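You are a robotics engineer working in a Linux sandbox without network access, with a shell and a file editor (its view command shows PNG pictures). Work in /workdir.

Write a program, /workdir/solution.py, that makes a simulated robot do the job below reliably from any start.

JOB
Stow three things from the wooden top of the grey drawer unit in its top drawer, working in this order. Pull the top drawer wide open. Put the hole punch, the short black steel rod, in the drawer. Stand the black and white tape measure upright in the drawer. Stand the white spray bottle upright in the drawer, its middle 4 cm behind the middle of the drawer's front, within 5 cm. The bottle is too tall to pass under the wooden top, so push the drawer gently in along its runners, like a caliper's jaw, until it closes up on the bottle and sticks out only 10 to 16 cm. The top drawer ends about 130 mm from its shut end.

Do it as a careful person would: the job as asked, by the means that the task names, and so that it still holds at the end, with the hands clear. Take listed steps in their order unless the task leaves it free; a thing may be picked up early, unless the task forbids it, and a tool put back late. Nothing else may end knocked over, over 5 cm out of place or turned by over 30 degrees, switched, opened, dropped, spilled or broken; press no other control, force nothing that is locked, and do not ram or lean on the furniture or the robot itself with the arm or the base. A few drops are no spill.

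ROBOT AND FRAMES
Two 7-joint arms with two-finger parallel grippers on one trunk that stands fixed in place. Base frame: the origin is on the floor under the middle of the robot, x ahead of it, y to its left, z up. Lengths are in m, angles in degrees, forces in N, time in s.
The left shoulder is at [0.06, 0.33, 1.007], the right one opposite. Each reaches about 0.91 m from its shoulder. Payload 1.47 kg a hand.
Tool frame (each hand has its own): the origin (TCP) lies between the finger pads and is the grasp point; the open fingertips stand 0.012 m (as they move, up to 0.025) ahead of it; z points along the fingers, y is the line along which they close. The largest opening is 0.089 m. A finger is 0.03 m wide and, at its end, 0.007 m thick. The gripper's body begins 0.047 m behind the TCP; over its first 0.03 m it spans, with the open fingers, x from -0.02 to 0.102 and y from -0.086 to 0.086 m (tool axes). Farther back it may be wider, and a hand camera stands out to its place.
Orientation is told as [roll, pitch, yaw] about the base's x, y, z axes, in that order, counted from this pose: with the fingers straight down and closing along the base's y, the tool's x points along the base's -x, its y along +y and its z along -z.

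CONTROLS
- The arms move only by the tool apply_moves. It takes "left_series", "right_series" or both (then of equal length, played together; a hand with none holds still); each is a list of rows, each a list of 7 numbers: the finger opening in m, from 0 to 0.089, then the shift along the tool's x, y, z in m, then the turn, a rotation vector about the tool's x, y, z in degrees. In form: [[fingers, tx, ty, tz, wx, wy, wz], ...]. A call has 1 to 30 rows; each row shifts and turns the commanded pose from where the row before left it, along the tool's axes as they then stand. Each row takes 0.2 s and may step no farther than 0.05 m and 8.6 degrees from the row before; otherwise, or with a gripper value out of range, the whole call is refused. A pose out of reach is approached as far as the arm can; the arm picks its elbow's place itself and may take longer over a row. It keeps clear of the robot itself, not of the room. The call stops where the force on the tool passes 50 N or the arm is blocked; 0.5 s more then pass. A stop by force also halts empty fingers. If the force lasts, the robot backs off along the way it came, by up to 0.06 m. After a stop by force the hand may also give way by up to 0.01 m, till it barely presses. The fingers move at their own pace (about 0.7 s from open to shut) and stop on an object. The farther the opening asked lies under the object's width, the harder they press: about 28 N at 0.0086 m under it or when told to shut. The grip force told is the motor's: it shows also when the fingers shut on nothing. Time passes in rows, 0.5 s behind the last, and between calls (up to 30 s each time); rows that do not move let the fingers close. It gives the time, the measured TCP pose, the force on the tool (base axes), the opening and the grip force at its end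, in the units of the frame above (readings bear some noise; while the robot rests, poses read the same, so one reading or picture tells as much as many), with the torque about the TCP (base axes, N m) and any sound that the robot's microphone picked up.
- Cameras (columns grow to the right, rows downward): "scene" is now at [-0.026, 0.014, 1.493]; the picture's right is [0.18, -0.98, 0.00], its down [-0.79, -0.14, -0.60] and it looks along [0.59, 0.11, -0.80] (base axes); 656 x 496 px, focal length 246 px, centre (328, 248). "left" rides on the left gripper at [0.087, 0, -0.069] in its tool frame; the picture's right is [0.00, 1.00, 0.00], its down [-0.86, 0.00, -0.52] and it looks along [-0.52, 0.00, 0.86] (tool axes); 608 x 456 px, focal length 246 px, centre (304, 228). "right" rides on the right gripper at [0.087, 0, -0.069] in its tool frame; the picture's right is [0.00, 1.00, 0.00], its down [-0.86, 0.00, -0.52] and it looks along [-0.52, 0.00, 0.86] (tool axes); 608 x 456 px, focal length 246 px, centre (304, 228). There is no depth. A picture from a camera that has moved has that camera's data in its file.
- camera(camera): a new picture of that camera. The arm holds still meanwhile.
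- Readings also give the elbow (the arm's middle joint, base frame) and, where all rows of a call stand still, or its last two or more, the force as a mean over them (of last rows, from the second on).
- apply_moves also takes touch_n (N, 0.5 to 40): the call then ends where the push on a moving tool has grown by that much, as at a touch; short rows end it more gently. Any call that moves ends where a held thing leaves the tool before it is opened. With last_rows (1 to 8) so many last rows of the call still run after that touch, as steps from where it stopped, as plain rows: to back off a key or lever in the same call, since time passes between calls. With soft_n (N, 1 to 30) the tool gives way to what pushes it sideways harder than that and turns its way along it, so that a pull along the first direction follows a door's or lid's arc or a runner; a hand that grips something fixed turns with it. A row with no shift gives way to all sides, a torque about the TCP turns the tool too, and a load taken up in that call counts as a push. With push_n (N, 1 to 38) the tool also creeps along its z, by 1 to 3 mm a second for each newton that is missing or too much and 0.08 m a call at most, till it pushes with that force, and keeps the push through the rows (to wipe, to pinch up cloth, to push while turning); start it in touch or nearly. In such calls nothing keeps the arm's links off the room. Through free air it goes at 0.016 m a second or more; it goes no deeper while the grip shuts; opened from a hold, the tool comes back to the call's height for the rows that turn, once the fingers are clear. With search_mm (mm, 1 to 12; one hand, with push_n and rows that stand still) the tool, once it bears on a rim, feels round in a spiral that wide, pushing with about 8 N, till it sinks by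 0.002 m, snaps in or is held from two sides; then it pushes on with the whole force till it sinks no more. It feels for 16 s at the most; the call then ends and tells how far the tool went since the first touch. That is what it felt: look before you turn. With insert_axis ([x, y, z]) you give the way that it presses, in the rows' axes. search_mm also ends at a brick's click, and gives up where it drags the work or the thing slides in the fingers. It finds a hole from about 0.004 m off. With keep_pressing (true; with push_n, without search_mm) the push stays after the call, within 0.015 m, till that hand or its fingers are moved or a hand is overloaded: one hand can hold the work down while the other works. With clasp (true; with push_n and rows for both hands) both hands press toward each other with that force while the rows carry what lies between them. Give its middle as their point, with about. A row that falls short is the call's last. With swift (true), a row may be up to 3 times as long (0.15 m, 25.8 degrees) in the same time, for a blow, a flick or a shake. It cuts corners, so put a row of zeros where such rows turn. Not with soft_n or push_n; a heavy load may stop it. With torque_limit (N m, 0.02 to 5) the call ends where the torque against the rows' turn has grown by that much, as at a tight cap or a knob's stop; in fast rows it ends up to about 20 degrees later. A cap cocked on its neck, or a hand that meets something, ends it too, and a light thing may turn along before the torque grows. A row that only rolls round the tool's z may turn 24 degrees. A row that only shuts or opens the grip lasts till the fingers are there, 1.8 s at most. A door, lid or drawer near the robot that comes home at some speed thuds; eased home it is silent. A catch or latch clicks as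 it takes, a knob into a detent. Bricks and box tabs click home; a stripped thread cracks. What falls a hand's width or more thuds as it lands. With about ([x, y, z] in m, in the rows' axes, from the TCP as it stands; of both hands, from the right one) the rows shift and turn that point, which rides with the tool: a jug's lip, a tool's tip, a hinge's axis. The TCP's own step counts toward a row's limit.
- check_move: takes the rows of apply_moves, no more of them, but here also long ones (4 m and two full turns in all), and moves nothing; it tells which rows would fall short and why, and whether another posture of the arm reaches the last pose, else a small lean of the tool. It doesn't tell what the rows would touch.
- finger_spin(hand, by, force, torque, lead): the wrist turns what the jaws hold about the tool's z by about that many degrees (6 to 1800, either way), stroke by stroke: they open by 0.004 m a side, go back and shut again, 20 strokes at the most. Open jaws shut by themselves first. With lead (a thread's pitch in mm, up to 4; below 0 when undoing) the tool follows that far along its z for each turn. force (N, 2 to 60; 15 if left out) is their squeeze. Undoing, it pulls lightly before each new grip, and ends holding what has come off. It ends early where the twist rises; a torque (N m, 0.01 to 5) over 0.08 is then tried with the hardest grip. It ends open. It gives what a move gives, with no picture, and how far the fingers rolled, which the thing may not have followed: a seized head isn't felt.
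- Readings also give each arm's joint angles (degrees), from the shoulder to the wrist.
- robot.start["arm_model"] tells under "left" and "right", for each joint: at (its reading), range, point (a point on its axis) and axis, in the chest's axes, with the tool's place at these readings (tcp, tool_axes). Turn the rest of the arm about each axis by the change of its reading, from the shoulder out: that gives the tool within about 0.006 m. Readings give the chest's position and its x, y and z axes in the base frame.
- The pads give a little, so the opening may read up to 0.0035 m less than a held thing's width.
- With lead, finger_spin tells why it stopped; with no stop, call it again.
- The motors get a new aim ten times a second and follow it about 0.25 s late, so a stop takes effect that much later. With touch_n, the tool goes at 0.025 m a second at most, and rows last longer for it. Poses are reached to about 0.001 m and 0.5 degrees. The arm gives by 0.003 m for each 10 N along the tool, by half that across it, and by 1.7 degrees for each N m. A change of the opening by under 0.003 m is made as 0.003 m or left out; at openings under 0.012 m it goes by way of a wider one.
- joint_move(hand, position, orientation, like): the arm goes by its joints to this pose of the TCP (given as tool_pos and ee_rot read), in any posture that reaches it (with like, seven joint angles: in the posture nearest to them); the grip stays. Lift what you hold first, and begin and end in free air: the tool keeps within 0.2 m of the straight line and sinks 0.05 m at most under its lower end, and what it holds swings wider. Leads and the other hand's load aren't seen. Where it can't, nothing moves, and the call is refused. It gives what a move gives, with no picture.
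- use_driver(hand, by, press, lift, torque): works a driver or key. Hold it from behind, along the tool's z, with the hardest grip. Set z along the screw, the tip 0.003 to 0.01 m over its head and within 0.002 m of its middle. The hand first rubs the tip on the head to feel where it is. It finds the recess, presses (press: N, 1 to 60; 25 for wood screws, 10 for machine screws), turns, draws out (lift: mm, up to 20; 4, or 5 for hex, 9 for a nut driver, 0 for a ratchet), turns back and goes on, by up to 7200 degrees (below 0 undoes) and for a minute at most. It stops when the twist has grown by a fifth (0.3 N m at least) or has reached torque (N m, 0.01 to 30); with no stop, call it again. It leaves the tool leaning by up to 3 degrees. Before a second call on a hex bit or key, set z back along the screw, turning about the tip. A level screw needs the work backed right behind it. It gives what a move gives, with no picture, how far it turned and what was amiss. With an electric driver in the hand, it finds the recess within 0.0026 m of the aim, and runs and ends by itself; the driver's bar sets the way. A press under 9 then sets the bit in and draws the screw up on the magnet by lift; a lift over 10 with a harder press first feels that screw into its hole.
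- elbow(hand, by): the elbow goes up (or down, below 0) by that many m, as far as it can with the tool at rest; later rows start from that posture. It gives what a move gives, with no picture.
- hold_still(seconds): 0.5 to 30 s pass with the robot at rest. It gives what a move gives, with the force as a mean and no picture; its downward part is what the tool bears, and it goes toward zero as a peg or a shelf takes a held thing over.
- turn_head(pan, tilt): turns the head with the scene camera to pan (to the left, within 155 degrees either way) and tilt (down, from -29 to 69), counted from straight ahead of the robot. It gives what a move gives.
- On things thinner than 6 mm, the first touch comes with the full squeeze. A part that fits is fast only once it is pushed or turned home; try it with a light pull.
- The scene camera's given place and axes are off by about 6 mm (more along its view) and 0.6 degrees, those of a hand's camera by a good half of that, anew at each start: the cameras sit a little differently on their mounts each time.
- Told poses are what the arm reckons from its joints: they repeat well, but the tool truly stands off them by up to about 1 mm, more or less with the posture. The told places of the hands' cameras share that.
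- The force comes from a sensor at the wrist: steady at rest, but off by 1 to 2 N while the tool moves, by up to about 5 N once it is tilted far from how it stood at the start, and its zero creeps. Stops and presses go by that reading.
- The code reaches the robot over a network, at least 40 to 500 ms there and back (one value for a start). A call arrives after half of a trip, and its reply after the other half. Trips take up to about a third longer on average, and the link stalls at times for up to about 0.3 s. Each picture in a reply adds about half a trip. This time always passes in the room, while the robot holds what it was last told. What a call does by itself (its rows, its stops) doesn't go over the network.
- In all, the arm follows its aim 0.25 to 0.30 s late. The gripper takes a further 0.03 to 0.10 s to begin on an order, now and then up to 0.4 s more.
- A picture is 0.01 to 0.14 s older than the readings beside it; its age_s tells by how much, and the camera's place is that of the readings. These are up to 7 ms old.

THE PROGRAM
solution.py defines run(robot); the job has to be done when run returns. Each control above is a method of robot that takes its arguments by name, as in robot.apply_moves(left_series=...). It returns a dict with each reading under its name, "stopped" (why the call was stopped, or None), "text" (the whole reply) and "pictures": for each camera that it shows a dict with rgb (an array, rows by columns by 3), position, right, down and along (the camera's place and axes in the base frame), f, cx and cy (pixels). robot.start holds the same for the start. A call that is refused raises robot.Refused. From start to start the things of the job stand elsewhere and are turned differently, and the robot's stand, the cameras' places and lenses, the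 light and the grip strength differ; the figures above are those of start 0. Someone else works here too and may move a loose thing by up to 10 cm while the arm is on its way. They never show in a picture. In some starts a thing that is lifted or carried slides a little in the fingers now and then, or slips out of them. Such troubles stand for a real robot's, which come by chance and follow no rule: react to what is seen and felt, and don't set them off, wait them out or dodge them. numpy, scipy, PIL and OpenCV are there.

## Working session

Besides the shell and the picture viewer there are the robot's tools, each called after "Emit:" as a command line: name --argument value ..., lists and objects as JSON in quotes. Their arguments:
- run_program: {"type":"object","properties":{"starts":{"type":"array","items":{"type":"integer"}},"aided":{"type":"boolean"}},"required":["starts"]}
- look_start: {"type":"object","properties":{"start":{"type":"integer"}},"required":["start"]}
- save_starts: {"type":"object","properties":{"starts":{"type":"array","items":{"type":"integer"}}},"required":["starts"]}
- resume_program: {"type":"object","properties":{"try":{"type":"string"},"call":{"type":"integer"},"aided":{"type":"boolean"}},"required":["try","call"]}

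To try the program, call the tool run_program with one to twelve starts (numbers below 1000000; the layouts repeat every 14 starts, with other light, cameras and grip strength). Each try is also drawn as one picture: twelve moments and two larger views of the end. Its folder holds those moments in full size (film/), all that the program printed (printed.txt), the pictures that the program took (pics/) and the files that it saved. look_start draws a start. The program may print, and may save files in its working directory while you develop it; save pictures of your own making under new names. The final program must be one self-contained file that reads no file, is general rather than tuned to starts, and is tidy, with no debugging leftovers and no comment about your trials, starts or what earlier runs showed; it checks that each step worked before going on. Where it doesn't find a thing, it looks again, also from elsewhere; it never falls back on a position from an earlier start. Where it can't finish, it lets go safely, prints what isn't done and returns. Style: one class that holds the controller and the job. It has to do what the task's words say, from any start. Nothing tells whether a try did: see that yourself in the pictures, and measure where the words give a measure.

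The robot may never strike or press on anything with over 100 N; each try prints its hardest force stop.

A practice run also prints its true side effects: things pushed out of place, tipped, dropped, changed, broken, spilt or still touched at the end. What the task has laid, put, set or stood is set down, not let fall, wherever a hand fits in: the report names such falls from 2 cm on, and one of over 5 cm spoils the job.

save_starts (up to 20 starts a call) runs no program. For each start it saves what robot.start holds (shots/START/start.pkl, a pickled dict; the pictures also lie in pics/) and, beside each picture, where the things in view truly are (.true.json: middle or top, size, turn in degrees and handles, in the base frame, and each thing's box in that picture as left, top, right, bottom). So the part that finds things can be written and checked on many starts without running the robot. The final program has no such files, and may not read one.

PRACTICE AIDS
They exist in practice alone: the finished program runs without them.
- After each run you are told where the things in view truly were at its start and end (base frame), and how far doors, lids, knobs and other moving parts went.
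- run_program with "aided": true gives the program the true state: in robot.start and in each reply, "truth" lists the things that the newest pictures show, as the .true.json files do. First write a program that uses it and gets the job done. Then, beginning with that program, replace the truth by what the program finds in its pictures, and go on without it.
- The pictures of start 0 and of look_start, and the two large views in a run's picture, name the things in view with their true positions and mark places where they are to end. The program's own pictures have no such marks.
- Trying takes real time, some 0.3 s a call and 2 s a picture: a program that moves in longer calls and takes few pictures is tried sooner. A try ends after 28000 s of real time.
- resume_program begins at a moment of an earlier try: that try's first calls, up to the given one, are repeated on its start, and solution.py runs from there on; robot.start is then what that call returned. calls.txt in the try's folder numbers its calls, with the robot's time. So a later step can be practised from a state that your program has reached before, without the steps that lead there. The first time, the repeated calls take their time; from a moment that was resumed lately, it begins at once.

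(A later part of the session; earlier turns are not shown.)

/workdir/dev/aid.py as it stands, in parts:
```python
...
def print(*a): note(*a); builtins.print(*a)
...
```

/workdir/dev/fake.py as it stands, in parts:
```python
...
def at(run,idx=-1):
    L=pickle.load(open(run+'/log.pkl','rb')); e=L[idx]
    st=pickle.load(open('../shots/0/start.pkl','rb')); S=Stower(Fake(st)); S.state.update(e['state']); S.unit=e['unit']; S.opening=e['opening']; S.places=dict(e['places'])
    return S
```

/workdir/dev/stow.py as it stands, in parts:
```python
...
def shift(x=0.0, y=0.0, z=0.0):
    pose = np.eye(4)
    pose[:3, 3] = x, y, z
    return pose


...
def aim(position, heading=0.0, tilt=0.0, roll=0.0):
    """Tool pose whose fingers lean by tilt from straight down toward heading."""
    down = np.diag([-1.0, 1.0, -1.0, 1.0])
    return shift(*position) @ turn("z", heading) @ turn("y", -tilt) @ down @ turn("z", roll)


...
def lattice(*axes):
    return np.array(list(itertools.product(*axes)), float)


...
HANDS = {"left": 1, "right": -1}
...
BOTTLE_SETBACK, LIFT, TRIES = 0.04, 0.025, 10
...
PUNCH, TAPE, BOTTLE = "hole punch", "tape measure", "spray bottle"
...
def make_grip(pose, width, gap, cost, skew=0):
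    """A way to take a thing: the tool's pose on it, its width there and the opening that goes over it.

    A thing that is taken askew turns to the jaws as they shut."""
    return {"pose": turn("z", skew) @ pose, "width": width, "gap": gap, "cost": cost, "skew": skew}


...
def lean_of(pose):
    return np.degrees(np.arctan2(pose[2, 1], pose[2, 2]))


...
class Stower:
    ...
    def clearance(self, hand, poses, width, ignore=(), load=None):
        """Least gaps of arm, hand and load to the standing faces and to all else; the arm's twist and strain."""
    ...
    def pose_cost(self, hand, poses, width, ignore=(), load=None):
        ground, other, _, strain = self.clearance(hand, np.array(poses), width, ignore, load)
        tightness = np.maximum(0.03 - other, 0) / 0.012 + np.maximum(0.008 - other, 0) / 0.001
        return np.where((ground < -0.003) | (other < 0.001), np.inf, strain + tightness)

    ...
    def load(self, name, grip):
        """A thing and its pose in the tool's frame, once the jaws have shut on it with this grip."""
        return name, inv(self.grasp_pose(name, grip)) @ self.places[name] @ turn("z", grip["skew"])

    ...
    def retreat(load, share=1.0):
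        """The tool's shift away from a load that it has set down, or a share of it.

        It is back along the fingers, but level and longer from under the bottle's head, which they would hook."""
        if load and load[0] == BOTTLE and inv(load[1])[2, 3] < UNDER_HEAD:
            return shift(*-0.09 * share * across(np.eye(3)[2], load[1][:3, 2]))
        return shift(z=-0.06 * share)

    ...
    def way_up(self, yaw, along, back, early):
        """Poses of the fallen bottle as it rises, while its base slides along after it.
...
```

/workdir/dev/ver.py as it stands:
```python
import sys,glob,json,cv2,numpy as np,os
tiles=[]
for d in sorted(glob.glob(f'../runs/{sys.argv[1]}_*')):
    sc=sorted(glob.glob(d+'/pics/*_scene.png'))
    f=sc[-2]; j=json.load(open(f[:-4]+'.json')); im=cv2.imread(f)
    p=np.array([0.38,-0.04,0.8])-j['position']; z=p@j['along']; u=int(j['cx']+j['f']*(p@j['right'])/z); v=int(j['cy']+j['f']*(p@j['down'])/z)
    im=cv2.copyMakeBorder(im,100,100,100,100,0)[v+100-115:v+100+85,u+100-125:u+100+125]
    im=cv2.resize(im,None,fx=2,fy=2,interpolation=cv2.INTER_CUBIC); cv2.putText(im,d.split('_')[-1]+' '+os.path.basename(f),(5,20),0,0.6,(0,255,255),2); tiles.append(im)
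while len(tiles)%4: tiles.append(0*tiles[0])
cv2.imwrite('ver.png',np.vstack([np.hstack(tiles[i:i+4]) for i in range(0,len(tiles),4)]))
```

Emit:
run_program --starts '[406,407,408,409,410,411,412,413,414,415,416,417]'

```text
start 406: the program ran to its end; ended at 316 s after 174 calls; force stops 0; side effects: none; picture: runs/044_start406/film.png
truly, at the start (base frame, m): top drawer middle [0.775, -0.05, 0.779], slid to 0.0 (shut 0.0, open 0.475); hole punch middle [0.648, -0.053, 0.901], turned 180.0 degrees; tape measure middle [0.794, -0.031, 0.928], turned 16.0 degrees; spray bottle middle [0.674, 0.179, 1.03], turned 98.0 degrees; spray bottle trigger middle [0.679, 0.142, 1.12], turned to -0.0 degrees (shut 0.0, open 20.0)
truly, at the end (base frame, m): top drawer middle [0.652, -0.05, 0.779], slid to 0.1235 (shut 0.0, open 0.475); spray bottle middle [0.513, -0.055, 0.895], turned 90.0 degrees; spray bottle trigger middle [0.512, -0.092, 0.986], turned to -0.0 degrees (shut 0.0, open 20.0)
truly, parts that move: top drawer slides from 0 (shut) to 475 (open) mm: 0 at the start, 0 to 395 on the way, 123.5 at the end; spray bottle trigger turns from 0 (shut) to 20 (open) degrees: -0 at the start, -0 to -0 on the way, -0 at the end; second drawer slides from 0 (shut) to 475 (open) mm: 0 at the start, 0 to 0 on the way, 0 at the end; third drawer slides from 0 (shut) to 475 (open) mm: 0 at the start, 0 to 0 on the way, 0 at the end
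The job is done.

start 407: the program ran to its end; ended at 328 s after 170 calls; force stops 0; side effects: none; picture: runs/044_start407/film.png
truly, at the start (base frame, m): top drawer middle [0.725, -0.05, 0.779], slid to 0.0 (shut 0.0, open 0.475); hole punch middle [0.598, -0.053, 0.901], turned 180.0 degrees; tape measure middle [0.806, -0.082, 0.928], turned -74.0 degrees; spray bottle middle [0.656, 0.121, 1.03], turned -46.0 degrees; spray bottle trigger middle [0.631, 0.147, 1.12], turned to -0.0 degrees (shut 0.0, open 20.0)
truly, at the end (base frame, m): top drawer middle [0.601, -0.05, 0.779], slid to 0.124 (shut 0.0, open 0.475); tape measure middle [0.601, -0.182, 0.794], turned -150.0 degrees; spray bottle middle [0.463, -0.051, 0.895], turned -90.0 degrees
truly, parts that move: top drawer slides from 0 (shut) to 475 (open) mm: 0 at the start, 0 to 345.4 on the way, 124 at the end; spray bottle trigger turns from 0 (shut) to 20 (open) degrees: -0 at the start, -0 to -0 on the way, -0 at the end; second drawer slides from 0 (shut) to 475 (open) mm: 0 at the start, 0 to 0 on the way, 0 at the end; third drawer slides from 0 (shut) to 475 (open) mm: 0 at the start, 0 to 0 on the way, 0 at the end
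The job is done.

start 408: the program ran to its end; ended at 445 s after 251 calls; force stops 0; side effects: none; picture: runs/044_start408/film.png
truly, at the start (base frame, m): top drawer middle [0.775, 0.0, 0.779], slid to 0.0 (shut 0.0, open 0.475); hole punch middle [0.648, -0.003, 0.901], turned 180.0 degrees; tape measure middle [0.792, -0.072, 0.928], turned 158.0 degrees; spray bottle middle [0.716, 0.136, 1.03], turned -93.0 degrees; spray bottle trigger middle [0.718, 0.173, 1.12], turned to -0.0 degrees (shut 0.0, open 20.0)
truly, at the end (base frame, m): top drawer middle [0.649, 0.0, 0.779], slid to 0.1262 (shut 0.0, open 0.475); spray bottle middle [0.513, 0.004, 0.895], turned -90.0 degrees
truly, parts that move: top drawer slides from 0 (shut) to 475 (open) mm: 0 at the start, 0 to 394.8 on the way, 126.2 at the end; spray bottle trigger turns from 0 (shut) to 20 (open) degrees: -0 at the start, -0 to -0 on the way, -0 at the end; second drawer slides from 0 (shut) to 475 (open) mm: 0 at the start, 0 to 0 on the way, 0 at the end; third drawer slides from 0 (shut) to 475 (open) mm: 0 at the start, 0 to 0 on the way, 0 at the end
The job is done.

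start 409: the program ran to its end; ended at 319 s after 174 calls; force stops 0; side effects: none; picture: runs/044_start409/film.png
truly, at the start (base frame, m): top drawer middle [0.725, -0.05, 0.779], slid to 0.0 (shut 0.0, open 0.475); hole punch middle [0.598, -0.053, 0.901], turned 180.0 degrees; tape measure middle [0.819, -0.09, 0.928], turned 170.0 degrees; spray bottle middle [0.638, 0.154, 1.03], turned -84.0 degrees; spray bottle trigger middle [0.634, 0.191, 1.12], turned to -0.0 degrees (shut 0.0, open 20.0)
truly, at the end (base frame, m): top drawer middle [0.597, -0.05, 0.779], slid to 0.1277 (shut 0.0, open 0.475); spray bottle middle [0.463, -0.049, 0.895], turned -90.0 degrees
truly, parts that move: top drawer slides from 0 (shut) to 475 (open) mm: 0 at the start, 0 to 344.9 on the way, 127.7 at the end; spray bottle trigger turns from 0 (shut) to 20 (open) degrees: -0 at the start, -0 to -0 on the way, -0 at the end; second drawer slides from 0 (shut) to 475 (open) mm: 0 at the start, 0 to 0 on the way, 0 at the end; third drawer slides from 0 (shut) to 475 (open) mm: 0 at the start, 0 to 0 on the way, 0 at the end
The job is done.

start 410: the program ran to its end; ended at 326 s after 177 calls; force stops 0; side effects: none; picture: runs/044_start410/film.png
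truly, at the start (base frame, m): top drawer middle [0.775, 0.0, 0.779], slid to 0.0 (shut 0.0, open 0.475); hole punch middle [0.648, -0.003, 0.901], turned 180.0 degrees; tape measure middle [0.838, 0.003, 0.928], turned -134.0 degrees; spray bottle middle [0.66, 0.21, 1.03], turned 38.0 degrees; spray bottle trigger middle [0.631, 0.187, 1.12], turned to -0.0 degrees (shut 0.0, open 20.0)
truly, at the end (base frame, m): top drawer middle [0.651, 0.0, 0.779], slid to 0.1239 (shut 0.0, open 0.475); spray bottle middle [0.513, -0.003, 0.895], turned -90.0 degrees
truly, parts that move: top drawer slides from 0 (shut) to 475 (open) mm: 0 at the start, 0 to 394.1 on the way, 123.9 at the end; spray bottle trigger turns from 0 (shut) to 20 (open) degrees: -0 at the start, -0 to -0 on the way, -0 at the end; second drawer slides from 0 (shut) to 475 (open) mm: 0 at the start, 0 to 0 on the way, 0 at the end; third drawer slides from 0 (shut) to 475 (open) mm: 0 at the start, 0 to 0 on the way, 0 at the end
The job is done.

start 411: the program ran to its end; ended at 335 s after 196 calls; force stops 0; side effects: none; picture: runs/044_start411/film.png
truly, at the start (base frame, m): top drawer middle [0.725, -0.05, 0.779], slid to 0.0 (shut 0.0, open 0.475); hole punch middle [0.598, -0.053, 0.901], turned 180.0 degrees; tape measure middle [0.739, -0.131, 0.928], turned 1.0 degrees; spray bottle middle [0.634, 0.177, 1.03], turned 66.0 degrees; spray bottle trigger middle [0.619, 0.144, 1.12], turned to -0.0 degrees (shut 0.0, open 20.0)
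truly, at the end (base frame, m): top drawer middle [0.602, -0.05, 0.779], slid to 0.1227 (shut 0.0, open 0.475); spray bottle middle [0.463, -0.043, 0.895], turned -90.0 degrees
truly, parts that move: top drawer slides from 0 (shut) to 475 (open) mm: 0 at the start, 0 to 343.9 on the way, 122.7 at the end; spray bottle trigger turns from 0 (shut) to 20 (open) degrees: -0 at the start, -0 to -0 on the way, -0 at the end; second drawer slides from 0 (shut) to 475 (open) mm: 0 at the start, 0 to 0 on the way, 0 at the end; third drawer slides from 0 (shut) to 475 (open) mm: 0 at the start, 0 to 0 on the way, 0 at the end
Trouble: the hole punch slipped from the jaws.
The job is done.

start 412: the program ran to its end; ended at 348 s after 173 calls; force stops 0; side effects: none; picture: runs/044_start412/film.png
truly, at the start (base frame, m): top drawer middle [0.775, -0.05, 0.779], slid to 0.0 (shut 0.0, open 0.475); hole punch middle [0.648, -0.053, 0.901], turned 180.0 degrees; tape measure middle [0.77, -0.068, 0.928], turned 19.0 degrees; spray bottle middle [0.677, 0.182, 1.03], turned 158.0 degrees; spray bottle trigger middle [0.711, 0.168, 1.12], turned to -0.0 degrees (shut 0.0, open 20.0)
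truly, at the end (base frame, m): top drawer middle [0.652, -0.05, 0.779], slid to 0.1231 (shut 0.0, open 0.475); spray bottle middle [0.513, -0.053, 0.895], turned 90.0 degrees; spray bottle trigger middle [0.512, -0.089, 0.986], turned to -0.0 degrees (shut 0.0, open 20.0)
truly, parts that move: top drawer slides from 0 (shut) to 475 (open) mm: 0 at the start, 0 to 394.1 on the way, 123.1 at the end; spray bottle trigger turns from 0 (shut) to 20 (open) degrees: -0 at the start, -0 to -0 on the way, -0 at the end; second drawer slides from 0 (shut) to 475 (open) mm: 0 at the start, 0 to 0 on the way, 0 at the end; third drawer slides from 0 (shut) to 475 (open) mm: 0 at the start, 0 to 0 on the way, 0 at the end
The job is done.

start 413: the program ran to its end; ended at 333 s after 196 calls; force stops 0; side effects: none; picture: runs/044_start413/film.png
truly, at the start (base frame, m): top drawer middle [0.775, -0.05, 0.779], slid to 0.0 (shut 0.0, open 0.475); hole punch middle [0.648, -0.053, 0.901], turned 180.0 degrees; tape measure middle [0.728, 0.033, 0.928], turned -18.0 degrees; spray bottle middle [0.699, 0.209, 1.03], turned 126.0 degrees; spray bottle trigger middle [0.72, 0.179, 1.12], turned to -0.0 degrees (shut 0.0, open 20.0)
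truly, at the end (base frame, m): top drawer middle [0.651, -0.05, 0.779], slid to 0.1245 (shut 0.0, open 0.475); spray bottle middle [0.513, -0.054, 0.895], turned 90.0 degrees; spray bottle trigger middle [0.512, -0.09, 0.986], turned to -0.0 degrees (shut 0.0, open 20.0)
truly, parts that move: top drawer slides from 0 (shut) to 475 (open) mm: 0 at the start, 0 to 394.4 on the way, 124.5 at the end; spray bottle trigger turns from 0 (shut) to 20 (open) degrees: -0 at the start, -0 to -0 on the way, -0 at the end; second drawer slides from 0 (shut) to 475 (open) mm: 0 at the start, 0 to 0 on the way, 0 at the end; third drawer slides from 0 (shut) to 475 (open) mm: 0 at the start, 0 to 0 on the way, 0 at the end
Trouble: the right hand did not arrive: stopped in row 4 (right hand): the held thing left the tool.
The job is done.

start 414: the program ran to its end; ended at 399 s after 200 calls; force stops 0; side effects: none; picture: runs/044_start414/film.png
truly, at the start (base frame, m): top drawer middle [0.775, -0.1, 0.779], slid to 0.0 (shut 0.0, open 0.475); hole punch middle [0.648, -0.103, 0.901], turned 180.0 degrees; tape measure middle [0.68, -0.246, 0.928], turned 107.0 degrees; spray bottle middle [0.737, -0.039, 1.03], turned 97.0 degrees; spray bottle trigger middle [0.741, -0.075, 1.12], turned to -0.0 degrees (shut 0.0, open 20.0)
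truly, at the end (base frame, m): top drawer middle [0.651, -0.1, 0.779], slid to 0.1243 (shut 0.0, open 0.475); spray bottle middle [0.513, -0.102, 0.895], turned 90.0 degrees; spray bottle trigger middle [0.512, -0.139, 0.986], turned to -0.0 degrees (shut 0.0, open 20.0)
truly, parts that move: top drawer slides from 0 (shut) to 475 (open) mm: 0 at the start, 0 to 394.9 on the way, 124.3 at the end; spray bottle trigger turns from 0 (shut) to 20 (open) degrees: -0 at the start, -0 to -0 on the way, -0 at the end; second drawer slides from 0 (shut) to 475 (open) mm: 0 at the start, 0 to 0 on the way, 0 at the end; third drawer slides from 0 (shut) to 475 (open) mm: 0 at the start, 0 to 0 on the way, 0 at the end
Trouble: the right hand did not arrive: stopped in row 18 (right hand): the held thing left the tool.
The job is done.

start 415: the program ran to its end; ended at 320 s after 176 calls; force stops 0; side effects: none; picture: runs/044_start415/film.png
truly, at the start (base frame, m): top drawer middle [0.775, 0.0, 0.779], slid to 0.0 (shut 0.0, open 0.475); hole punch middle [0.648, -0.003, 0.901], turned 180.0 degrees; tape measure middle [0.69, -0.151, 0.928], turned 123.0 degrees; spray bottle middle [0.742, 0.247, 1.03], turned 42.0 degrees; spray bottle trigger middle [0.715, 0.223, 1.12], turned to -0.0 degrees (shut 0.0, open 20.0)
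truly, at the end (base frame, m): top drawer middle [0.65, 0.0, 0.779], slid to 0.1253 (shut 0.0, open 0.475); spray bottle middle [0.513, 0.0, 0.895], turned -91.0 degrees
truly, parts that move: top drawer slides from 0 (shut) to 475 (open) mm: 0 at the start, 0 to 394.6 on the way, 125.3 at the end; spray bottle trigger turns from 0 (shut) to 20 (open) degrees: -0 at the start, -0 to -0 on the way, -0 at the end; second drawer slides from 0 (shut) to 475 (open) mm: 0 at the start, 0 to 0 on the way, 0 at the end; third drawer slides from 0 (shut) to 475 (open) mm: 0 at the start, 0 to 0 on the way, 0 at the end
The job is done.

start 416: the program ran to its end; ended at 397 s after 225 calls; force stops 0; side effects: none; picture: runs/044_start416/film.png
truly, at the start (base frame, m): top drawer middle [0.775, -0.05, 0.779], slid to 0.0 (shut 0.0, open 0.475); hole punch middle [0.648, -0.053, 0.901], turned 180.0 degrees; tape measure middle [0.754, -0.073, 0.928], turned -89.0 degrees; spray bottle middle [0.709, 0.07, 1.03], turned -108.0 degrees; spray bottle trigger middle [0.72, 0.105, 1.12], turned to -0.0 degrees (shut 0.0, open 20.0)
truly, at the end (base frame, m): top drawer middle [0.65, -0.05, 0.779], slid to 0.1254 (shut 0.0, open 0.475); tape measure middle [0.617, 0.084, 0.794], turned -60.0 degrees; spray bottle middle [0.513, -0.046, 0.895], turned -90.0 degrees
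truly, parts that move: top drawer slides from 0 (shut) to 475 (open) mm: 0 at the start, 0 to 395 on the way, 125.4 at the end; spray bottle trigger turns from 0 (shut) to 20 (open) degrees: -0 at the start, -0 to -0 on the way, -0 at the end; second drawer slides from 0 (shut) to 475 (open) mm: 0 at the start, 0 to 0 on the way, 0 at the end; third drawer slides from 0 (shut) to 475 (open) mm: 0 at the start, 0 to 0 on the way, 0 at the end
The job is done.

start 417: the program ran to its end; ended at 552 s after 280 calls; force stops 0; side effects: spray tipped; picture: runs/044_start417/film.png
truly, at the start (base frame, m): top drawer middle [0.725, -0.05, 0.779], slid to 0.0 (shut 0.0, open 0.475); hole punch middle [0.598, -0.053, 0.901], turned 180.0 degrees; tape measure middle [0.803, 0.131, 0.928], turned 70.0 degrees; spray bottle middle [0.601, 0.061, 1.03], turned 12.0 degrees; spray bottle trigger middle [0.565, 0.053, 1.12], turned to -0.0 degrees (shut 0.0, open 20.0)
truly, at the end (base frame, m): top drawer middle [0.38, -0.05, 0.779], slid to 0.3455 (shut 0.0, open 0.475); hole punch middle [0.381, 0.074, 0.766], turned 178.0 degrees; top drawer inside top [0.446, -0.05, 0.76], turned -90.0 degrees; tape measure middle [0.356, -0.191, 0.794], turned 89.0 degrees; spray bottle middle [0.462, -0.207, 0.822], turned -11.0 degrees; spray bottle trigger middle [0.409, -0.286, 0.844], turned to -0.0 degrees (shut 0.0, open 20.0)
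truly, parts that move: top drawer slides from 0 (shut) to 475 (open) mm: 0 at the start, 0 to 345.5 on the way, 345.5 at the end; spray bottle trigger turns from 0 (shut) to 20 (open) degrees: -0 at the start, -0 to -0 on the way, -0 at the end; second drawer slides from 0 (shut) to 475 (open) mm: 0 at the start, 0 to 0 on the way, 0 at the end; third drawer slides from 0 (shut) to 475 (open) mm: 0 at the start, 0 to 0 on the way, 0 at the end
Trouble: the left hand did not arrive: stopped in row 27 (left hand): the held thing left the tool.
Trouble: the tape measure slipped from the jaws.
Trouble: the right hand did not arrive: stopped in row 4 (right hand): the held thing left the tool.
Trouble: no hand gets at the spray bottle.
Trouble: no hand gets at the spray bottle.
Trouble: no hand gets at the spray bottle.
Trouble: no hand gets at the spray bottle.
Trouble: no hand gets at the spray bottle.
Trouble: no hand gets at the spray bottle.
Trouble: no hand gets at the spray bottle.
Trouble: no hand gets at the spray bottle.
Trouble: no hand gets at the spray bottle.
Not done: stow the spray bottle; push the drawer up to the bottle.
```

View /workdir/runs/044_start417/film.png

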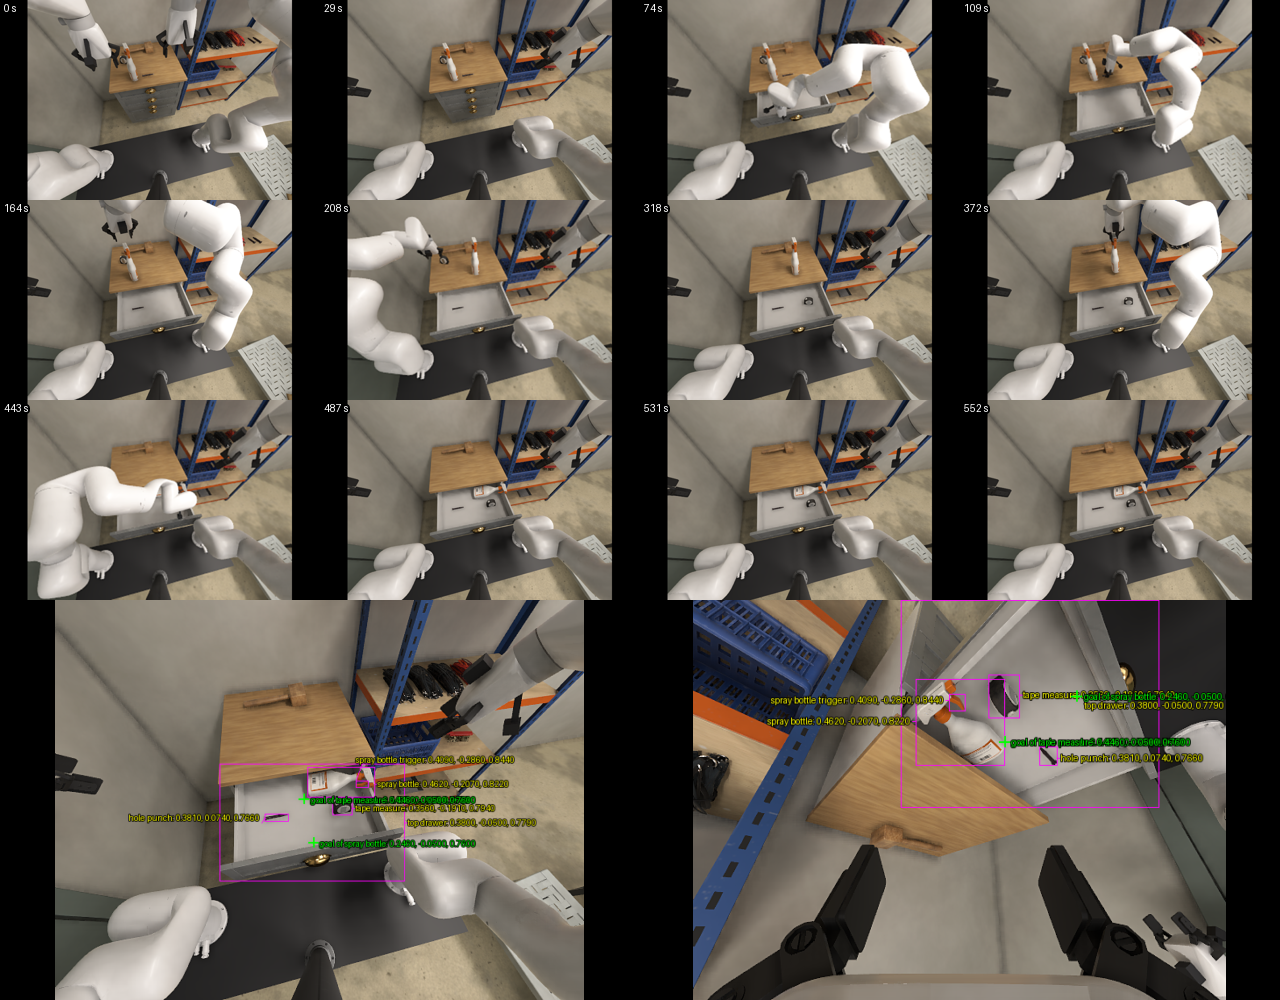

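```bash
cd /workdir/dev; python ver.py 044; cut -c1-220 ../runs/044_start417/calls.txt | grep -v -E "check_move" | sed -n 100,175p; ls ../runs/044_start417/pics | grep png | tail -50 | tr '\n' ' '
```

```text
124 209.2 s apply_moves
125 209.4 s camera
126 211.1 s apply_moves
127 211.2 s camera
128 212.6 s apply_moves
129 215.5 s apply_moves
130 215.7 s camera
131 217.8 s apply_moves
132 219.3 s apply_moves
134 225.9 s apply_moves
135 227.9 s apply_moves
136 229.0 s apply_moves
137 230.3 s apply_moves
138 235.2 s apply_moves
140 238.7 s apply_moves
141 241.8 s apply_moves
142 243.2 s apply_moves
143 243.3 s camera
144 243.7 s camera
145 244.0 s camera
147 251.1 s apply_moves
148 254.2 s apply_moves
149 257.3 s apply_moves
150 260.4 s apply_moves
151 261.8 s apply_moves
152 261.9 s camera
154 267.4 s apply_moves
155 270.5 s apply_moves
156 273.6 s apply_moves
157 276.8 s apply_moves
158 278.1 s apply_moves
161 282.9 s apply_moves
162 286.1 s apply_moves
163 287.4 s apply_moves
164 287.6 s camera
165 289.1 s apply_moves
166 289.2 s camera
167 290.6 s apply_moves
168 293.3 s apply_moves
169 293.5 s camera
170 295.3 s apply_moves
171 296.9 s apply_moves
173 299.8 s apply_moves
174 302.0 s apply_moves
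175 303.3 s apply_moves
176 308.4 s apply_moves
178 312.3 s apply_moves
179 315.4 s apply_moves
180 316.7 s apply_moves
181 316.9 s camera
182 317.2 s camera
183 317.5 s camera
185 324.9 s apply_moves
186 328.1 s apply_moves
187 331.2 s apply_moves
188 334.3 s apply_moves
189 335.6 s apply_moves
190 335.8 s camera
192 341.0 s apply_moves
193 344.1 s apply_moves
194 347.2 s apply_moves
195 350.4 s apply_moves
196 351.7 s apply_moves
199 356.1 s apply_moves
200 359.3 s apply_moves
201 359.5 s camera
202 359.9 s camera
203 360.1 s camera
204 361.8 s apply_moves
205 361.9 s camera
206 362.2 s camera
207 362.6 s camera
208 364.0 s apply_moves
209 366.7 s apply_moves
210 366.9 s camera
211 367.2 s camera
195_left.png 198_left.png 211_left.png 212_right.png 213_scene.png 221_left.png 233_right.png 234_left.png 235_scene.png 237_right.png 238_left.png 239_scene.png 242_right.png 243_left.png 244_scene.png 247_right.png 248_left.png 249_scene.png 261_left.png 262_right.png 263_scene.png 269_left.png 283_left.png 289_left.png 290_right.png 291_scene.png 292_left.png 293_right.png 294_scene.png 295_left.png 296_right.png 297_scene.png 298_left.png 299_right.png 300_scene.png 301_left.png 302_right.png 303_scene.png 304_left.png 305_right.png 306_scene.png 307_left.png 308_right.png 309_scene.png 310_left.png 311_right.png 312_scene.png 313_left.png 314_right.png 315_scene.png 
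```

View /workdir/dev/ver.png

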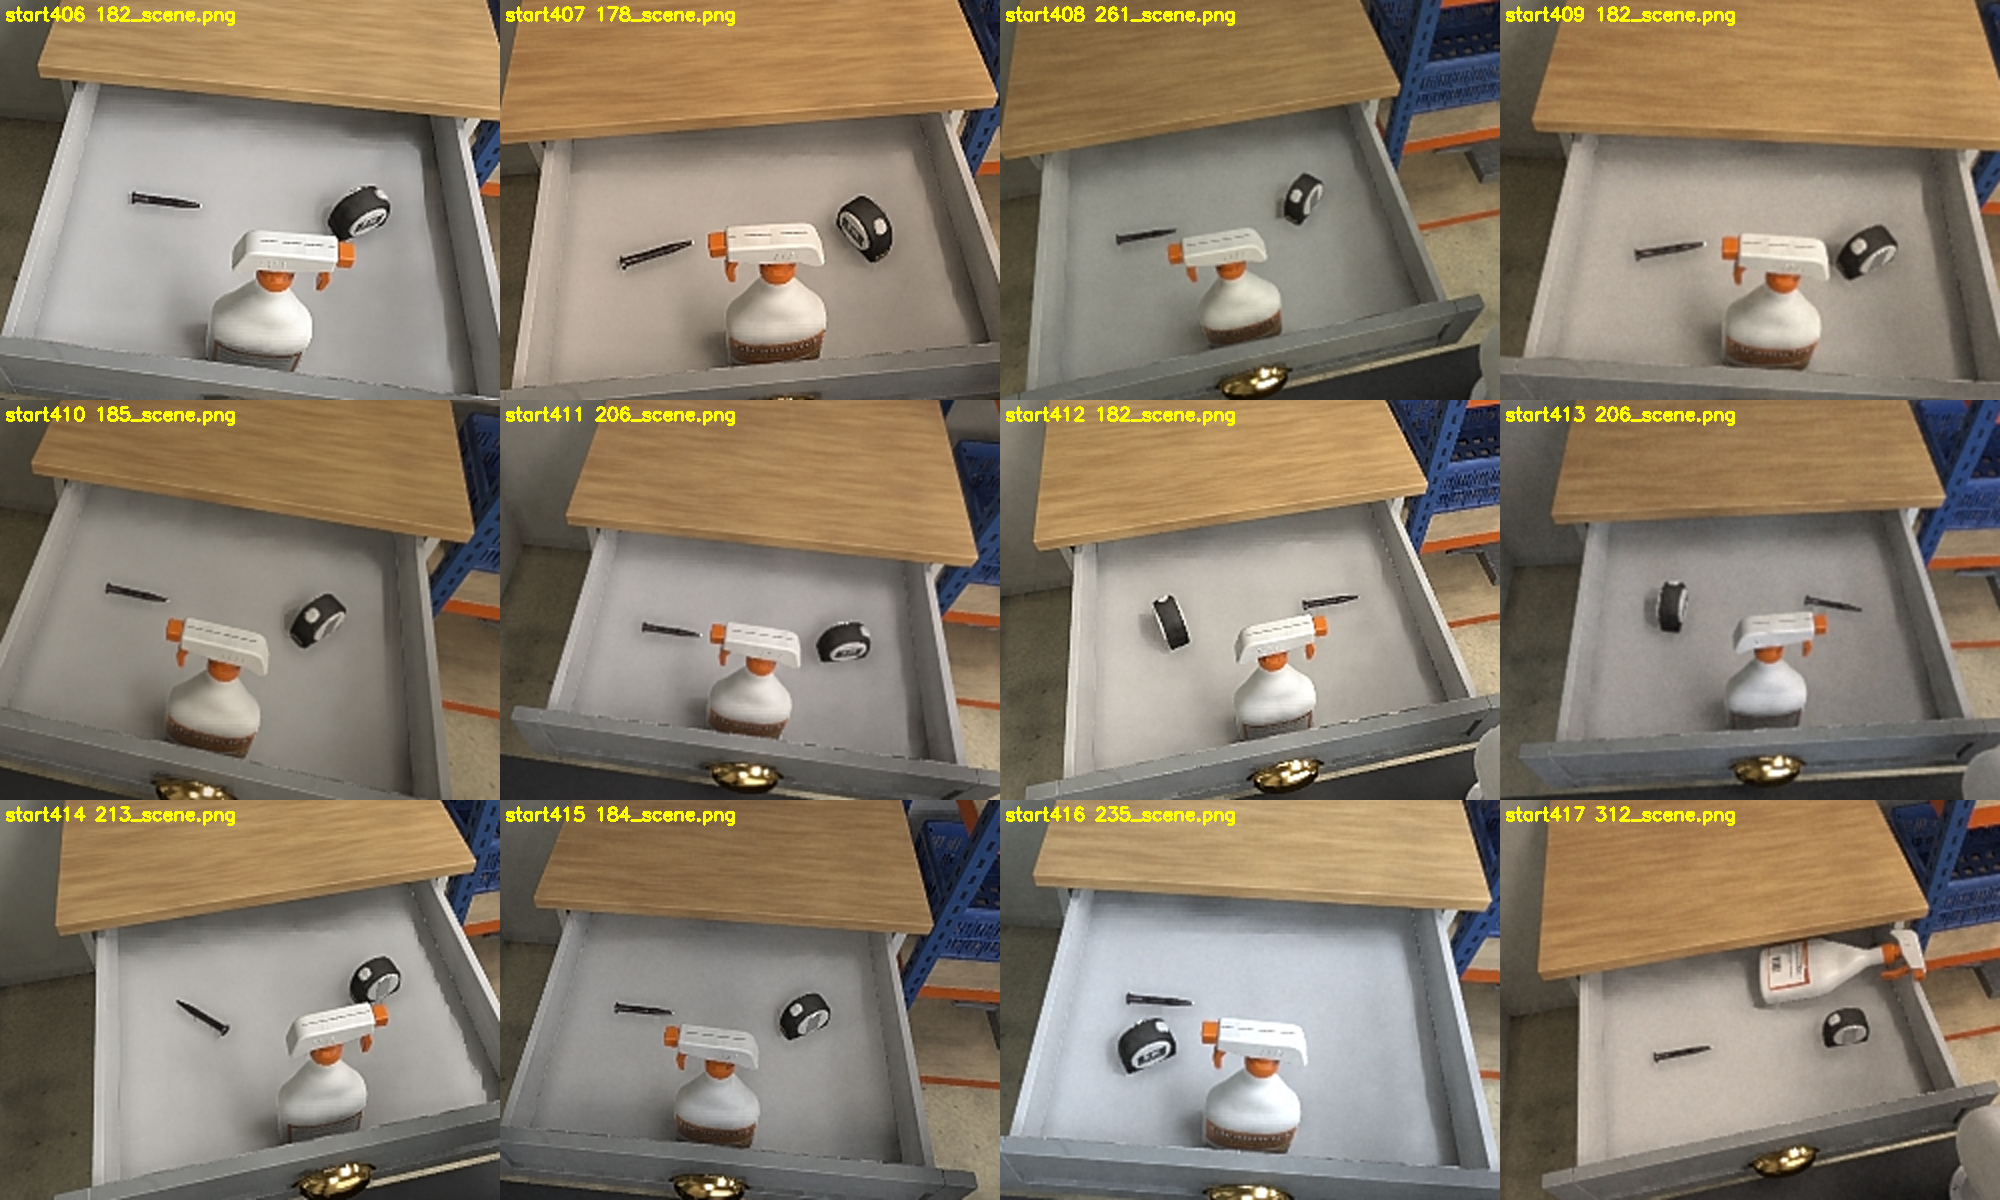

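```bash
cd /workdir/dev; cat mkres.py; echo ------; cat fake.py; echo ------; cat q2.py; echo -----; cut -c1-220 ../runs/044_start417/calls.txt | sed -n 211,285p | tr '\n' ';'
```

```text
"""mkres.py RUN : writes ../solution.py that goes on from the state of that run's last record (development only)"""
import sys,pickle
from stow import *
run=sys.argv[1]; k=int(sys.argv[2]) if len(sys.argv)>2 else -1
e=pickle.load(open(f'../runs/{run}/log.pkl','rb'))[k]
st=pickle.load(open('../shots/0/start.pkl','rb'))
done=sys.argv[3].split(',') if len(sys.argv)>3 else []
src=open('stow.py').read()+open('aid.py').read()+f'''
class Resumed(Logged):
    def shoulder(self,hand): return self.from_base(np.add({ {h:list(map(float,st['arm_model'][h]['point'][1])) for h in HANDS} }[hand],{list(map(float,st['chest position']))}))
    def find_unit(self):
        self.lasttruth={{}}; self.unit=np.array({e['unit'].tolist()}); self.opening={float(e['opening'])}; self.ajar=self.unit_touched=True
        self.call('hold_still',seconds=0.5); self.set_down={{{','.join(done)}}} or set()
        for h in HANDS:
            if not self.parked(h): self.set_jaws(h,OPEN); self.glide(h,[shift(z=0.05)@self.tool(h)])
def run(robot):
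    try: Resumed(robot).work()
    except Exception: print(traceback.format_exc()[-900:])
    finally: pickle.dump(LOG,open('log.pkl','wb'))
'''
open('../solution.py','w').write(src)
------
from logs import *
import stow
class Fake:
    def __init__(s,start): s.start=start
    def check_move(s,**k): return {'text':'every row is in reach'}
def at(run,idx=-1):
    L=pickle.load(open(run+'/log.pkl','rb')); e=L[idx]
    st=pickle.load(open('../shots/0/start.pkl','rb')); S=Stower(Fake(st)); S.state.update(e['state']); S.unit=e['unit']; S.opening=e['opening']; S.places=dict(e['places'])
    return S
------
from fake import *
import time,importlib
from multiprocessing import Pool
np.set_printoptions(precision=3,suppress=True,linewidth=200)
M=importlib.import_module(sys.argv[1]) if len(sys.argv)>1 else stow
def mk(s):
    S0=at(f'../runs/021_start{s}'); S=M.Stower(S0.robot); S.__dict__.update(S0.__dict__); S.places=pickle.load(open(f'../runs/021_start{s}/log.pkl','rb'))[-1]['places']; return S
BASE={s:mk(s) for s in (2,3,5,6)}
def one(k):
    r=np.random.default_rng(k); S=BASE[(3,6)[k%2]]
    S.places={PUNCH:shift(-0.13,0.13,FLOOR_LEVEL)@turn('z',90),TAPE:shift(-0.13,-0.13,FLOOR_LEVEL)@turn('z',r.uniform(0,180))}
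    for _ in range(500):
        yaw=r.choice([90,-90])+r.normal()*35
        P=shift(r.uniform(S.inner_face(),0.05),r.normal()*0.08,FLOOR_LEVEL)@turn('z',yaw)@tipped(r.choice([90,-90]))
        pts=carry_points(P,np.vstack([p for _,p in THINGS[BOTTLE]['parts']]))
        if pts[:,0].min()>S.inner_face() and abs(pts[:,1]).max()<INNER_HALF_WIDTH and pts[:,0].max()<0.06 and norm(pts[:,:2]-S.places[TAPE][:2,3],axis=1).min()>0.035: break
    S.places[BOTTLE]=P; p=S.plan_raising(); q=p
    if not p: S.places.pop(TAPE); q=S.plan_raising()
    return k,bool(p),bool(q),P[:2,3].round(2).tolist(),P[:2,2].round(2).tolist(),round(S.inner_face(),2),q and (q[0],list(q[3]))
if __name__=='__main__':
    for s,S in BASE.items():
        t=time.time(); p=S.plan_raising(); print(s,p and (p[0],p[1]['cost'],p[3]),round(time.time()-t,1))
    with Pool(2) as p: R=p.map(one,range(60))
    print(sum(r[1] for r in R),sum(r[2] for r in R),len(R))
    for r in R:
        if not r[2] and M is stow: print(r)
-----
211 367.2 s camera;212 367.6 s camera;213 369.4 s apply_moves;214 370.9 s apply_moves;215 371.1 s camera;216 371.4 s camera;217 371.8 s camera;218 372.4 s check_move;219 377.5 s apply_moves;220 378.8 s apply_moves;221 380.4 s apply_moves;222 385.3 s apply_moves;223 385.6 s check_move;224 388.8 s apply_moves;225 391.9 s apply_moves;226 395.0 s apply_moves;227 396.4 s joint_move;228 396.6 s camera;229 396.9 s camera;230 397.2 s camera;231 400.2 s check_move;232 403.4 s apply_moves;233 406.5 s apply_moves;234 409.6 s apply_moves;235 412.7 s apply_moves;236 412.9 s camera;237 415.6 s check_move;238 418.7 s apply_moves;239 422.2 s apply_moves;240 425.4 s apply_moves;241 428.5 s apply_moves;242 430.4 s apply_moves;243 430.8 s check_move;244 433.9 s apply_moves;245 437.1 s apply_moves;246 440.2 s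 apply_moves;247 442.9 s apply_moves;248 443.0 s camera;249 444.9 s check_move;250 448.0 s apply_moves;251 451.1 s apply_moves;252 454.3 s apply_moves;253 456.8 s apply_moves;254 463.9 s camera;255 464.2 s camera;256 464.5 s camera;257 475.1 s camera;258 475.4 s camera;259 475.8 s camera;260 486.5 s camera;261 486.8 s camera;262 487.1 s camera;263 497.6 s camera;264 497.9 s camera;265 498.2 s camera;266 508.8 s camera;267 509.1 s camera;268 509.4 s camera;269 519.5 s camera;270 519.8 s camera;271 520.1 s camera;272 530.0 s camera;273 530.3 s camera;274 530.6 s camera;275 540.6 s camera;276 540.9 s camera;277 541.2 s camera;278 551.5 s camera;279 551.9 s camera;280 552.2 s camera;
```

```bash
cd /workdir/dev; export OMP_NUM_THREADS=1 OPENBLAS_NUM_THREADS=1; python - <<'E'
import pickle
L=pickle.load(open('../runs/043_start53/log.pkl','rb'))
for k,e in enumerate(L):
    if e['tag']=='SURVEY' and e['cam']=='scene': print(k,e['opening'],e['unit'][:3,3])
E
cat logs.py
```

```text
8 0.0 [ 0.48875 -0.05     0.895  ]
11 0.34651659420284375 [ 0.48961659 -0.05        0.8952    ]
17 0.34651659420284375 [ 0.48961659 -0.05        0.8952    ]
32 0.34651659420284375 [ 0.48961659 -0.05        0.8952    ]
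38 0.34651659420284375 [ 0.48961659 -0.05        0.8952    ]
54 0.34651659420284375 [ 0.48961659 -0.05        0.8952    ]
57 0.12421659420284377 [ 0.48961659 -0.05        0.8952    ]
import pickle,glob,cv2,numpy as np,sys
from numpy.linalg import inv,norm
from stow import *
def read(run):
    L=pickle.load(open(run+'/log.pkl','rb'))
    old=int(run.split('/')[-1][:3])<=10
    for e in L:
        if old:
            e['unit']=e['unit']@shift(0.001); e['places']={n:shift(-0.001)@P for n,P in e['places'].items()}
        p=e['pic']; p['rgb']=cv2.imdecode(p['rgb'],1)
        for k in('position','right','down','along'): p[k]=np.array(p[k])
    return L
def tool(state,hand):
    roll,pitch,yaw=state[f"{hand}_ee_rot"]
    return shift(*state[f"{hand}_tool_pos"])@turn("z",yaw)@turn("y",pitch)@turn("x",roll)@aim((0,0,0))
def true_pose(t):
    n=t['name']; c=t['centre']
    if n==PUNCH: return shift(c[0],c[1],c[2]-0.006)@turn('z',t['yaw']-90)
    if n==TAPE: return shift(c[0],c[1],c[2]-0.0335)@turn('z',t['yaw'])
    return shift(c[0],c[1],c[2]-0.135)@turn('z',t['yaw'])@shift(0.0035)
```

```bash
cd /workdir/dev; export OMP_NUM_THREADS=1 OPENBLAS_NUM_THREADS=1; python mkres.py 043_start53 38 PUNCH,TAPE; sed -i 's/^    try: Resumed(robot).work()/    try:\n        S=Resumed(robot); S.tries["stow the spray bottle"]=8; S.work()/' ../solution.py; tail -8 ../solution.py
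```

```text
        self.call('hold_still',seconds=0.5); self.set_down={PUNCH,TAPE} or set()
        for h in HANDS:
            if not self.parked(h): self.set_jaws(h,OPEN); self.glide(h,[shift(z=0.05)@self.tool(h)])
def run(robot):
    try:
        S=Resumed(robot); S.tries["stow the spray bottle"]=8; S.work()
    except Exception: print(traceback.format_exc()[-900:])
    finally: pickle.dump(LOG,open('log.pkl','wb'))
```

Emit:
resume_program --try "044_start417" --call 253 --aided true

```text
start 417: the program ran to its end; ended at 505 s after 21 calls; force stops 0; side effects: spray tipped; picture: runs/045_start417/film.png
truly, at the start (base frame, m): top drawer middle [0.725, -0.05, 0.779], slid to 0.0 (shut 0.0, open 0.475); hole punch middle [0.598, -0.053, 0.901], turned 180.0 degrees; tape measure middle [0.803, 0.131, 0.928], turned 70.0 degrees; spray bottle middle [0.601, 0.061, 1.03], turned 12.0 degrees; spray bottle trigger middle [0.565, 0.053, 1.12], turned to -0.0 degrees (shut 0.0, open 20.0)
truly, at the end (base frame, m): top drawer middle [0.38, -0.05, 0.779], slid to 0.3455 (shut 0.0, open 0.475); hole punch middle [0.381, 0.074, 0.766], turned 178.0 degrees; top drawer inside top [0.446, -0.05, 0.76], turned -90.0 degrees; tape measure middle [0.356, -0.191, 0.794], turned 89.0 degrees; spray bottle middle [0.462, -0.207, 0.822], turned -11.0 degrees; spray bottle trigger middle [0.409, -0.286, 0.844], turned to -0.0 degrees (shut 0.0, open 20.0)
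truly, parts that move: top drawer slides from 0 (shut) to 475 (open) mm: 0 at the start, 0 to 345.5 on the way, 345.5 at the end; spray bottle trigger turns from 0 (shut) to 20 (open) degrees: -0 at the start, -0 to -0 on the way, -0 at the end; second drawer slides from 0 (shut) to 475 (open) mm: 0 at the start, 0 to 0 on the way, 0 at the end; third drawer slides from 0 (shut) to 475 (open) mm: 0 at the start, 0 to 0 on the way, 0 at the end
Trouble: no hand gets at the spray bottle.
Trouble: no hand gets at the spray bottle.
Not done: stow the spray bottle; push the drawer up to the bottle.
```

```bash
cd /workdir/dev; export OMP_NUM_THREADS=1 OPENBLAS_NUM_THREADS=1; grep -v CHECK ../runs/045_start417/log.txt | cut -c1-330
cat > q7.py <<'E'
from fake import *
np.set_printoptions(precision=3,suppress=True,linewidth=200)
S=at('../runs/045_start417'); L=pickle.load(open('../runs/045_start417/log.pkl','rb')); S.places=dict(L[-1]['places'])
print(S.places[BOTTLE], lean_of(S.places[BOTTLE]))
choices = lattice(range(-120, 121, 30), (0, 0.06, 0.12, 0.18), (0, 0.04, 0.08), (0, 1))
ways=np.array([S.way_up(*c) for c in choices])
side = np.copysign(90, -lean_of(S.places[BOTTLE]))
for hand,(aside,tilt),roll in itertools.product(HANDS,[(0, 90), (0, 75), (0, 60), (0, 103), (20, 90), (-20, 90)],(0,180)):
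    grip = make_grip(aim((0.002, 0, 0.185), side + aside, tilt, roll) @ shift(z=-0.008), 0.033, 0.048,0)
    tools, load = ways @ grip["pose"], (BOTTLE, inv(grip["pose"]))
    rest = shift(z=-LIFT) @ tools[:, -1:]
    app=tools[0,0]@np.array([shift(z=z) for z in (-0.1,-0.066,-0.033,0)])
    g,o,_,st=S.clearance(hand,app,0.048,(BOTTLE,PUNCH,'back'))
    c1=S.pose_cost(hand,tools,0.048,(BOTTLE,PUNCH,'back')).max(axis=1)
    c2=S.pose_cost(hand, rest @ [S.retreat(load, share) for share in (0.5, 1)],0.048,(BOTTLE,PUNCH,'back')).max(axis=1)
    c3=S.pose_cost(hand, rest[:, 0], grip["gap"], (BOTTLE,), load)
    gaps = np.minimum(*S.clearance(hand, tools, grip["gap"], (BOTTLE, PUNCH), load)[:2]); ok=gaps.min(axis=1) >= gaps[:, 0] - 0.004
    f=np.isfinite
    print(hand,aside,tilt,roll,'z',tools[0,0,:3,2],'app',g.min().round(3),o.min().round(3),st.max().round(1),'way',f(c1).sum(),'retreat',f(c2).sum(),'rest',f(c3).sum(),'gaps',ok.sum(),gaps[0,0].round(3),'all',(f(c1)&f(c2)&f(c3)&ok).sum(),(f(c1)&f(c2)&f(c3)).sum())
E
python q7.py
```

```text
  464.8 l n12  [-0.1903, 0.2797, 0.2208] F [-0.1, 0.4, 0.0] M [-0.08, -0.04, 0.02] w 0.0877 q [33, -42, -23, 128, 13, 93, 84] st 0.0 
  468.0 l n12  [-0.1906, 0.1709, 0.1639] F [0.3, -0.3, -0.1] M [0.03, 0.03, -0.04] w 0.0877 q [62, -8, -24, 109, 4, 106, 16] st 0.0 
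  471.1 l n12  [-0.1913, -0.0061, 0.0732] F [0.5, 0.4, -0.3] M [-0.02, 0.06, 0.05] w 0.0877 q [78, 13, -11, 100, -17, 87, -41] st 0.0 
  473.6 l n9  [-0.1934, -0.1391, 0.0045] F [-0.3, -0.2, -0.2] M [0.04, -0.04, 0.06] w 0.0877 q [76, 18, -2, 109, -37, 49, -81] st 0.0 
  478.8 l n12  [-0.1929, 0.0373, 0.0967] F [0.0, 0.0, -0.8] M [0.06, 0.02, 0.01] w 0.0877 q [75, 10, -13, 100, -11, 95, -26] st 0.0 
  482.0 l n12  [-0.1925, 0.1972, 0.1788] F [0.4, 0.2, -0.4] M [-0.05, 0.06, 0.0] w 0.0877 q [59, -16, -28, 114, 7, 104, 34] st 0.0 
  485.1 l n12  [-0.1919, 0.3053, 0.2371] F [-0.4, 0.0, 0.4] M [0.0, -0.07, 0.03] w 0.0877 q [23, -49, -18, 132, 13, 90, 101] st 0.0 
  487.6 l n9  [-0.1909, 0.4303, 0.3049] F [-0.1, 0.0, -0.1] M [0.0, -0.02, 0.05] w 0.0877 q [4, -54, -18, 123, 7, 91, 127] st 0.0 
STUDY 3 tape @[-0.132, -0.145, -0.135] e[2, -4, 0] 0° tilt1 up1.0 y0.0 True far: tape @[-0.131, -0.138, -0.135] e[3, 3, 0] 5° tilt1 up1.0 cpu 1.8
SURVEY 3 open 0.3465/0.3455 hole @[-0.107, 0.13, -0.135] e[2, 6, 0] 3° tilt88 up1.0 | tape @[-0.132, -0.145, -0.135] e[2, -4, 0] 0° tilt1 up1.0 | spray lean 75 tilt75 centre e[2, -1, 0] ['spra 130', 'tape 42', 'hole 25'] cpu 4.4
RAISE None lean 75.0
RAISE None lean 75.0
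RAISE None lean 75.0
Trouble: no hand gets at the spray bottle.
SURVEY 6 open 0.3465/0.3455 hole @[-0.107, 0.13, -0.135] e[2, 6, 0] 3° tilt88 up1.0 | tape @[-0.132, -0.145, -0.135] e[2, -4, 0] 0° tilt1 up1.0 | spray lean 75 tilt75 centre e[3, -1, 0] ['spra 131', 'tape 40', 'hole 26'] cpu 2.6
RAISE None lean 75.0
RAISE None lean 75.0
RAISE None lean 75.0
Trouble: no hand gets at the spray bottle.
SURVEY 9 open 0.3465/0.3455 hole @[-0.107, 0.13, -0.135] e[2, 6, 0] 3° tilt88 up1.0 | tape @[-0.132, -0.145, -0.135] e[2, -4, 0] 0° tilt1 up1.0 | spray lean 75 tilt75 centre e[3, -1, 0] ['spra 32', 'tape 40', 'hole 25'] cpu 2.6
Not done: stow the spray bottle; push the drawer up to the bottle.
[[ 0.976  0.056 -0.209  0.007]
 [-0.216  0.253 -0.943 -0.032]
 [ 0.     0.966  0.259 -0.108]
 [ 0.     0.     0.     1.   ]] 75.0
left 0 90 0 z [-0.056 -0.253 -0.966] app -0.022 0.003 0.0 way 0 retreat 86 rest 26 gaps 212 -0.027 all 0 0
left 0 90 180 z [-0.056 -0.253 -0.966] app -0.012 0.003 0.0 way 0 retreat 104 rest 34 gaps 212 -0.027 all 0 0
left 0 75 0 z [ 0.  0. -1.] app -0.013 0.005 inf way 0 retreat 88 rest 34 gaps 212 -0.027 all 0 0
left 0 75 180 z [ 0.  0. -1.] app -0.013 0.005 inf way 0 retreat 142 rest 44 gaps 212 -0.027 all 0 0
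left 0 60 0 z [ 0.056  0.253 -0.966] app -0.012 0.004 inf way 0 retreat 104 rest 34 gaps 216 -0.027 all 0 0
left 0 60 180 z [ 0.056  0.253 -0.966] app -0.015 0.004 inf way 0 retreat 142 rest 44 gaps 216 -0.027 all 0 0
left 0 103 0 z [-0.102 -0.458 -0.883] app -0.024 -0.001 0.0 way 0 retreat 10 rest 2 gaps 102 -0.027 all 0 0
left 0 103 180 z [-0.102 -0.458 -0.883] app -0.015 0.001 0.0 way 0 retreat 12 rest 2 gaps 102 -0.027 all 0 0
left 20 90 0 z [ 0.281 -0.311 -0.908] app -0.011 0.018 0.3 way 0 retreat 90 rest 26 gaps 216 -0.027 all 0 0
left 20 90 180 z [ 0.281 -0.311 -0.908] app -0.011 0.018 0.0 way 0 retreat 104 rest 36 gaps 216 -0.027 all 0 0
left -20 90 0 z [-0.387 -0.163 -0.908] app -0.028 -0.013 inf way 0 retreat 74 rest 22 gaps 212 -0.028 all 0 0
left -20 90 180 z [-0.387 -0.163 -0.908] app -0.022 -0.013 inf way 0 retreat 82 rest 30 gaps 212 -0.027 all 0 0
right 0 90 0 z [-0.056 -0.253 -0.966] app -0.022 0.003 0.0 way 0 retreat 66 rest 18 gaps 212 -0.027 all 0 0
right 0 90 180 z [-0.056 -0.253 -0.966] app -0.012 0.003 0.0 way 0 retreat 66 rest 20 gaps 212 -0.027 all 0 0
right 0 75 0 z [ 0.  0. -1.] app -0.013 0.005 0.0 way 0 retreat 62 rest 20 gaps 212 -0.027 all 0 0
right 0 75 180 z [ 0.  0. -1.] app -0.013 0.005 0.0 way 0 retreat 82 rest 42 gaps 212 -0.027 all 0 0
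right 0 60 0 z [ 0.056  0.253 -0.966] app -0.012 0.007 0.0 way 0 retreat 68 rest 22 gaps 216 -0.027 all 0 0
right 0 60 180 z [ 0.056  0.253 -0.966] app -0.015 0.007 0.0 way 0 retreat 102 rest 48 gaps 216 -0.027 all 0 0
right 0 103 0 z [-0.102 -0.458 -0.883] app -0.024 -0.001 0.0 way 0 retreat 10 rest 2 gaps 104 -0.027 all 0 0
right 0 103 180 z [-0.102 -0.458 -0.883] app -0.015 0.001 0.0 way 0 retreat 12 rest 2 gaps 104 -0.027 all 0 0
right 20 90 0 z [ 0.281 -0.311 -0.908] app -0.011 0.018 0.2 way 0 retreat 62 rest 18 gaps 216 -0.027 all 0 0
right 20 90 180 z [ 0.281 -0.311 -0.908] app -0.011 0.018 0.6 way 0 retreat 60 rest 18 gaps 216 -0.027 all 0 0
right -20 90 0 z [-0.387 -0.163 -0.908] app -0.028 -0.013 0.0 way 0 retreat 64 rest 22 gaps 208 -0.028 all 0 0
right -20 90 180 z [-0.387 -0.163 -0.908] app -0.022 -0.013 0.0 way 0 retreat 66 rest 24 gaps 208 -0.027 all 0 0
```

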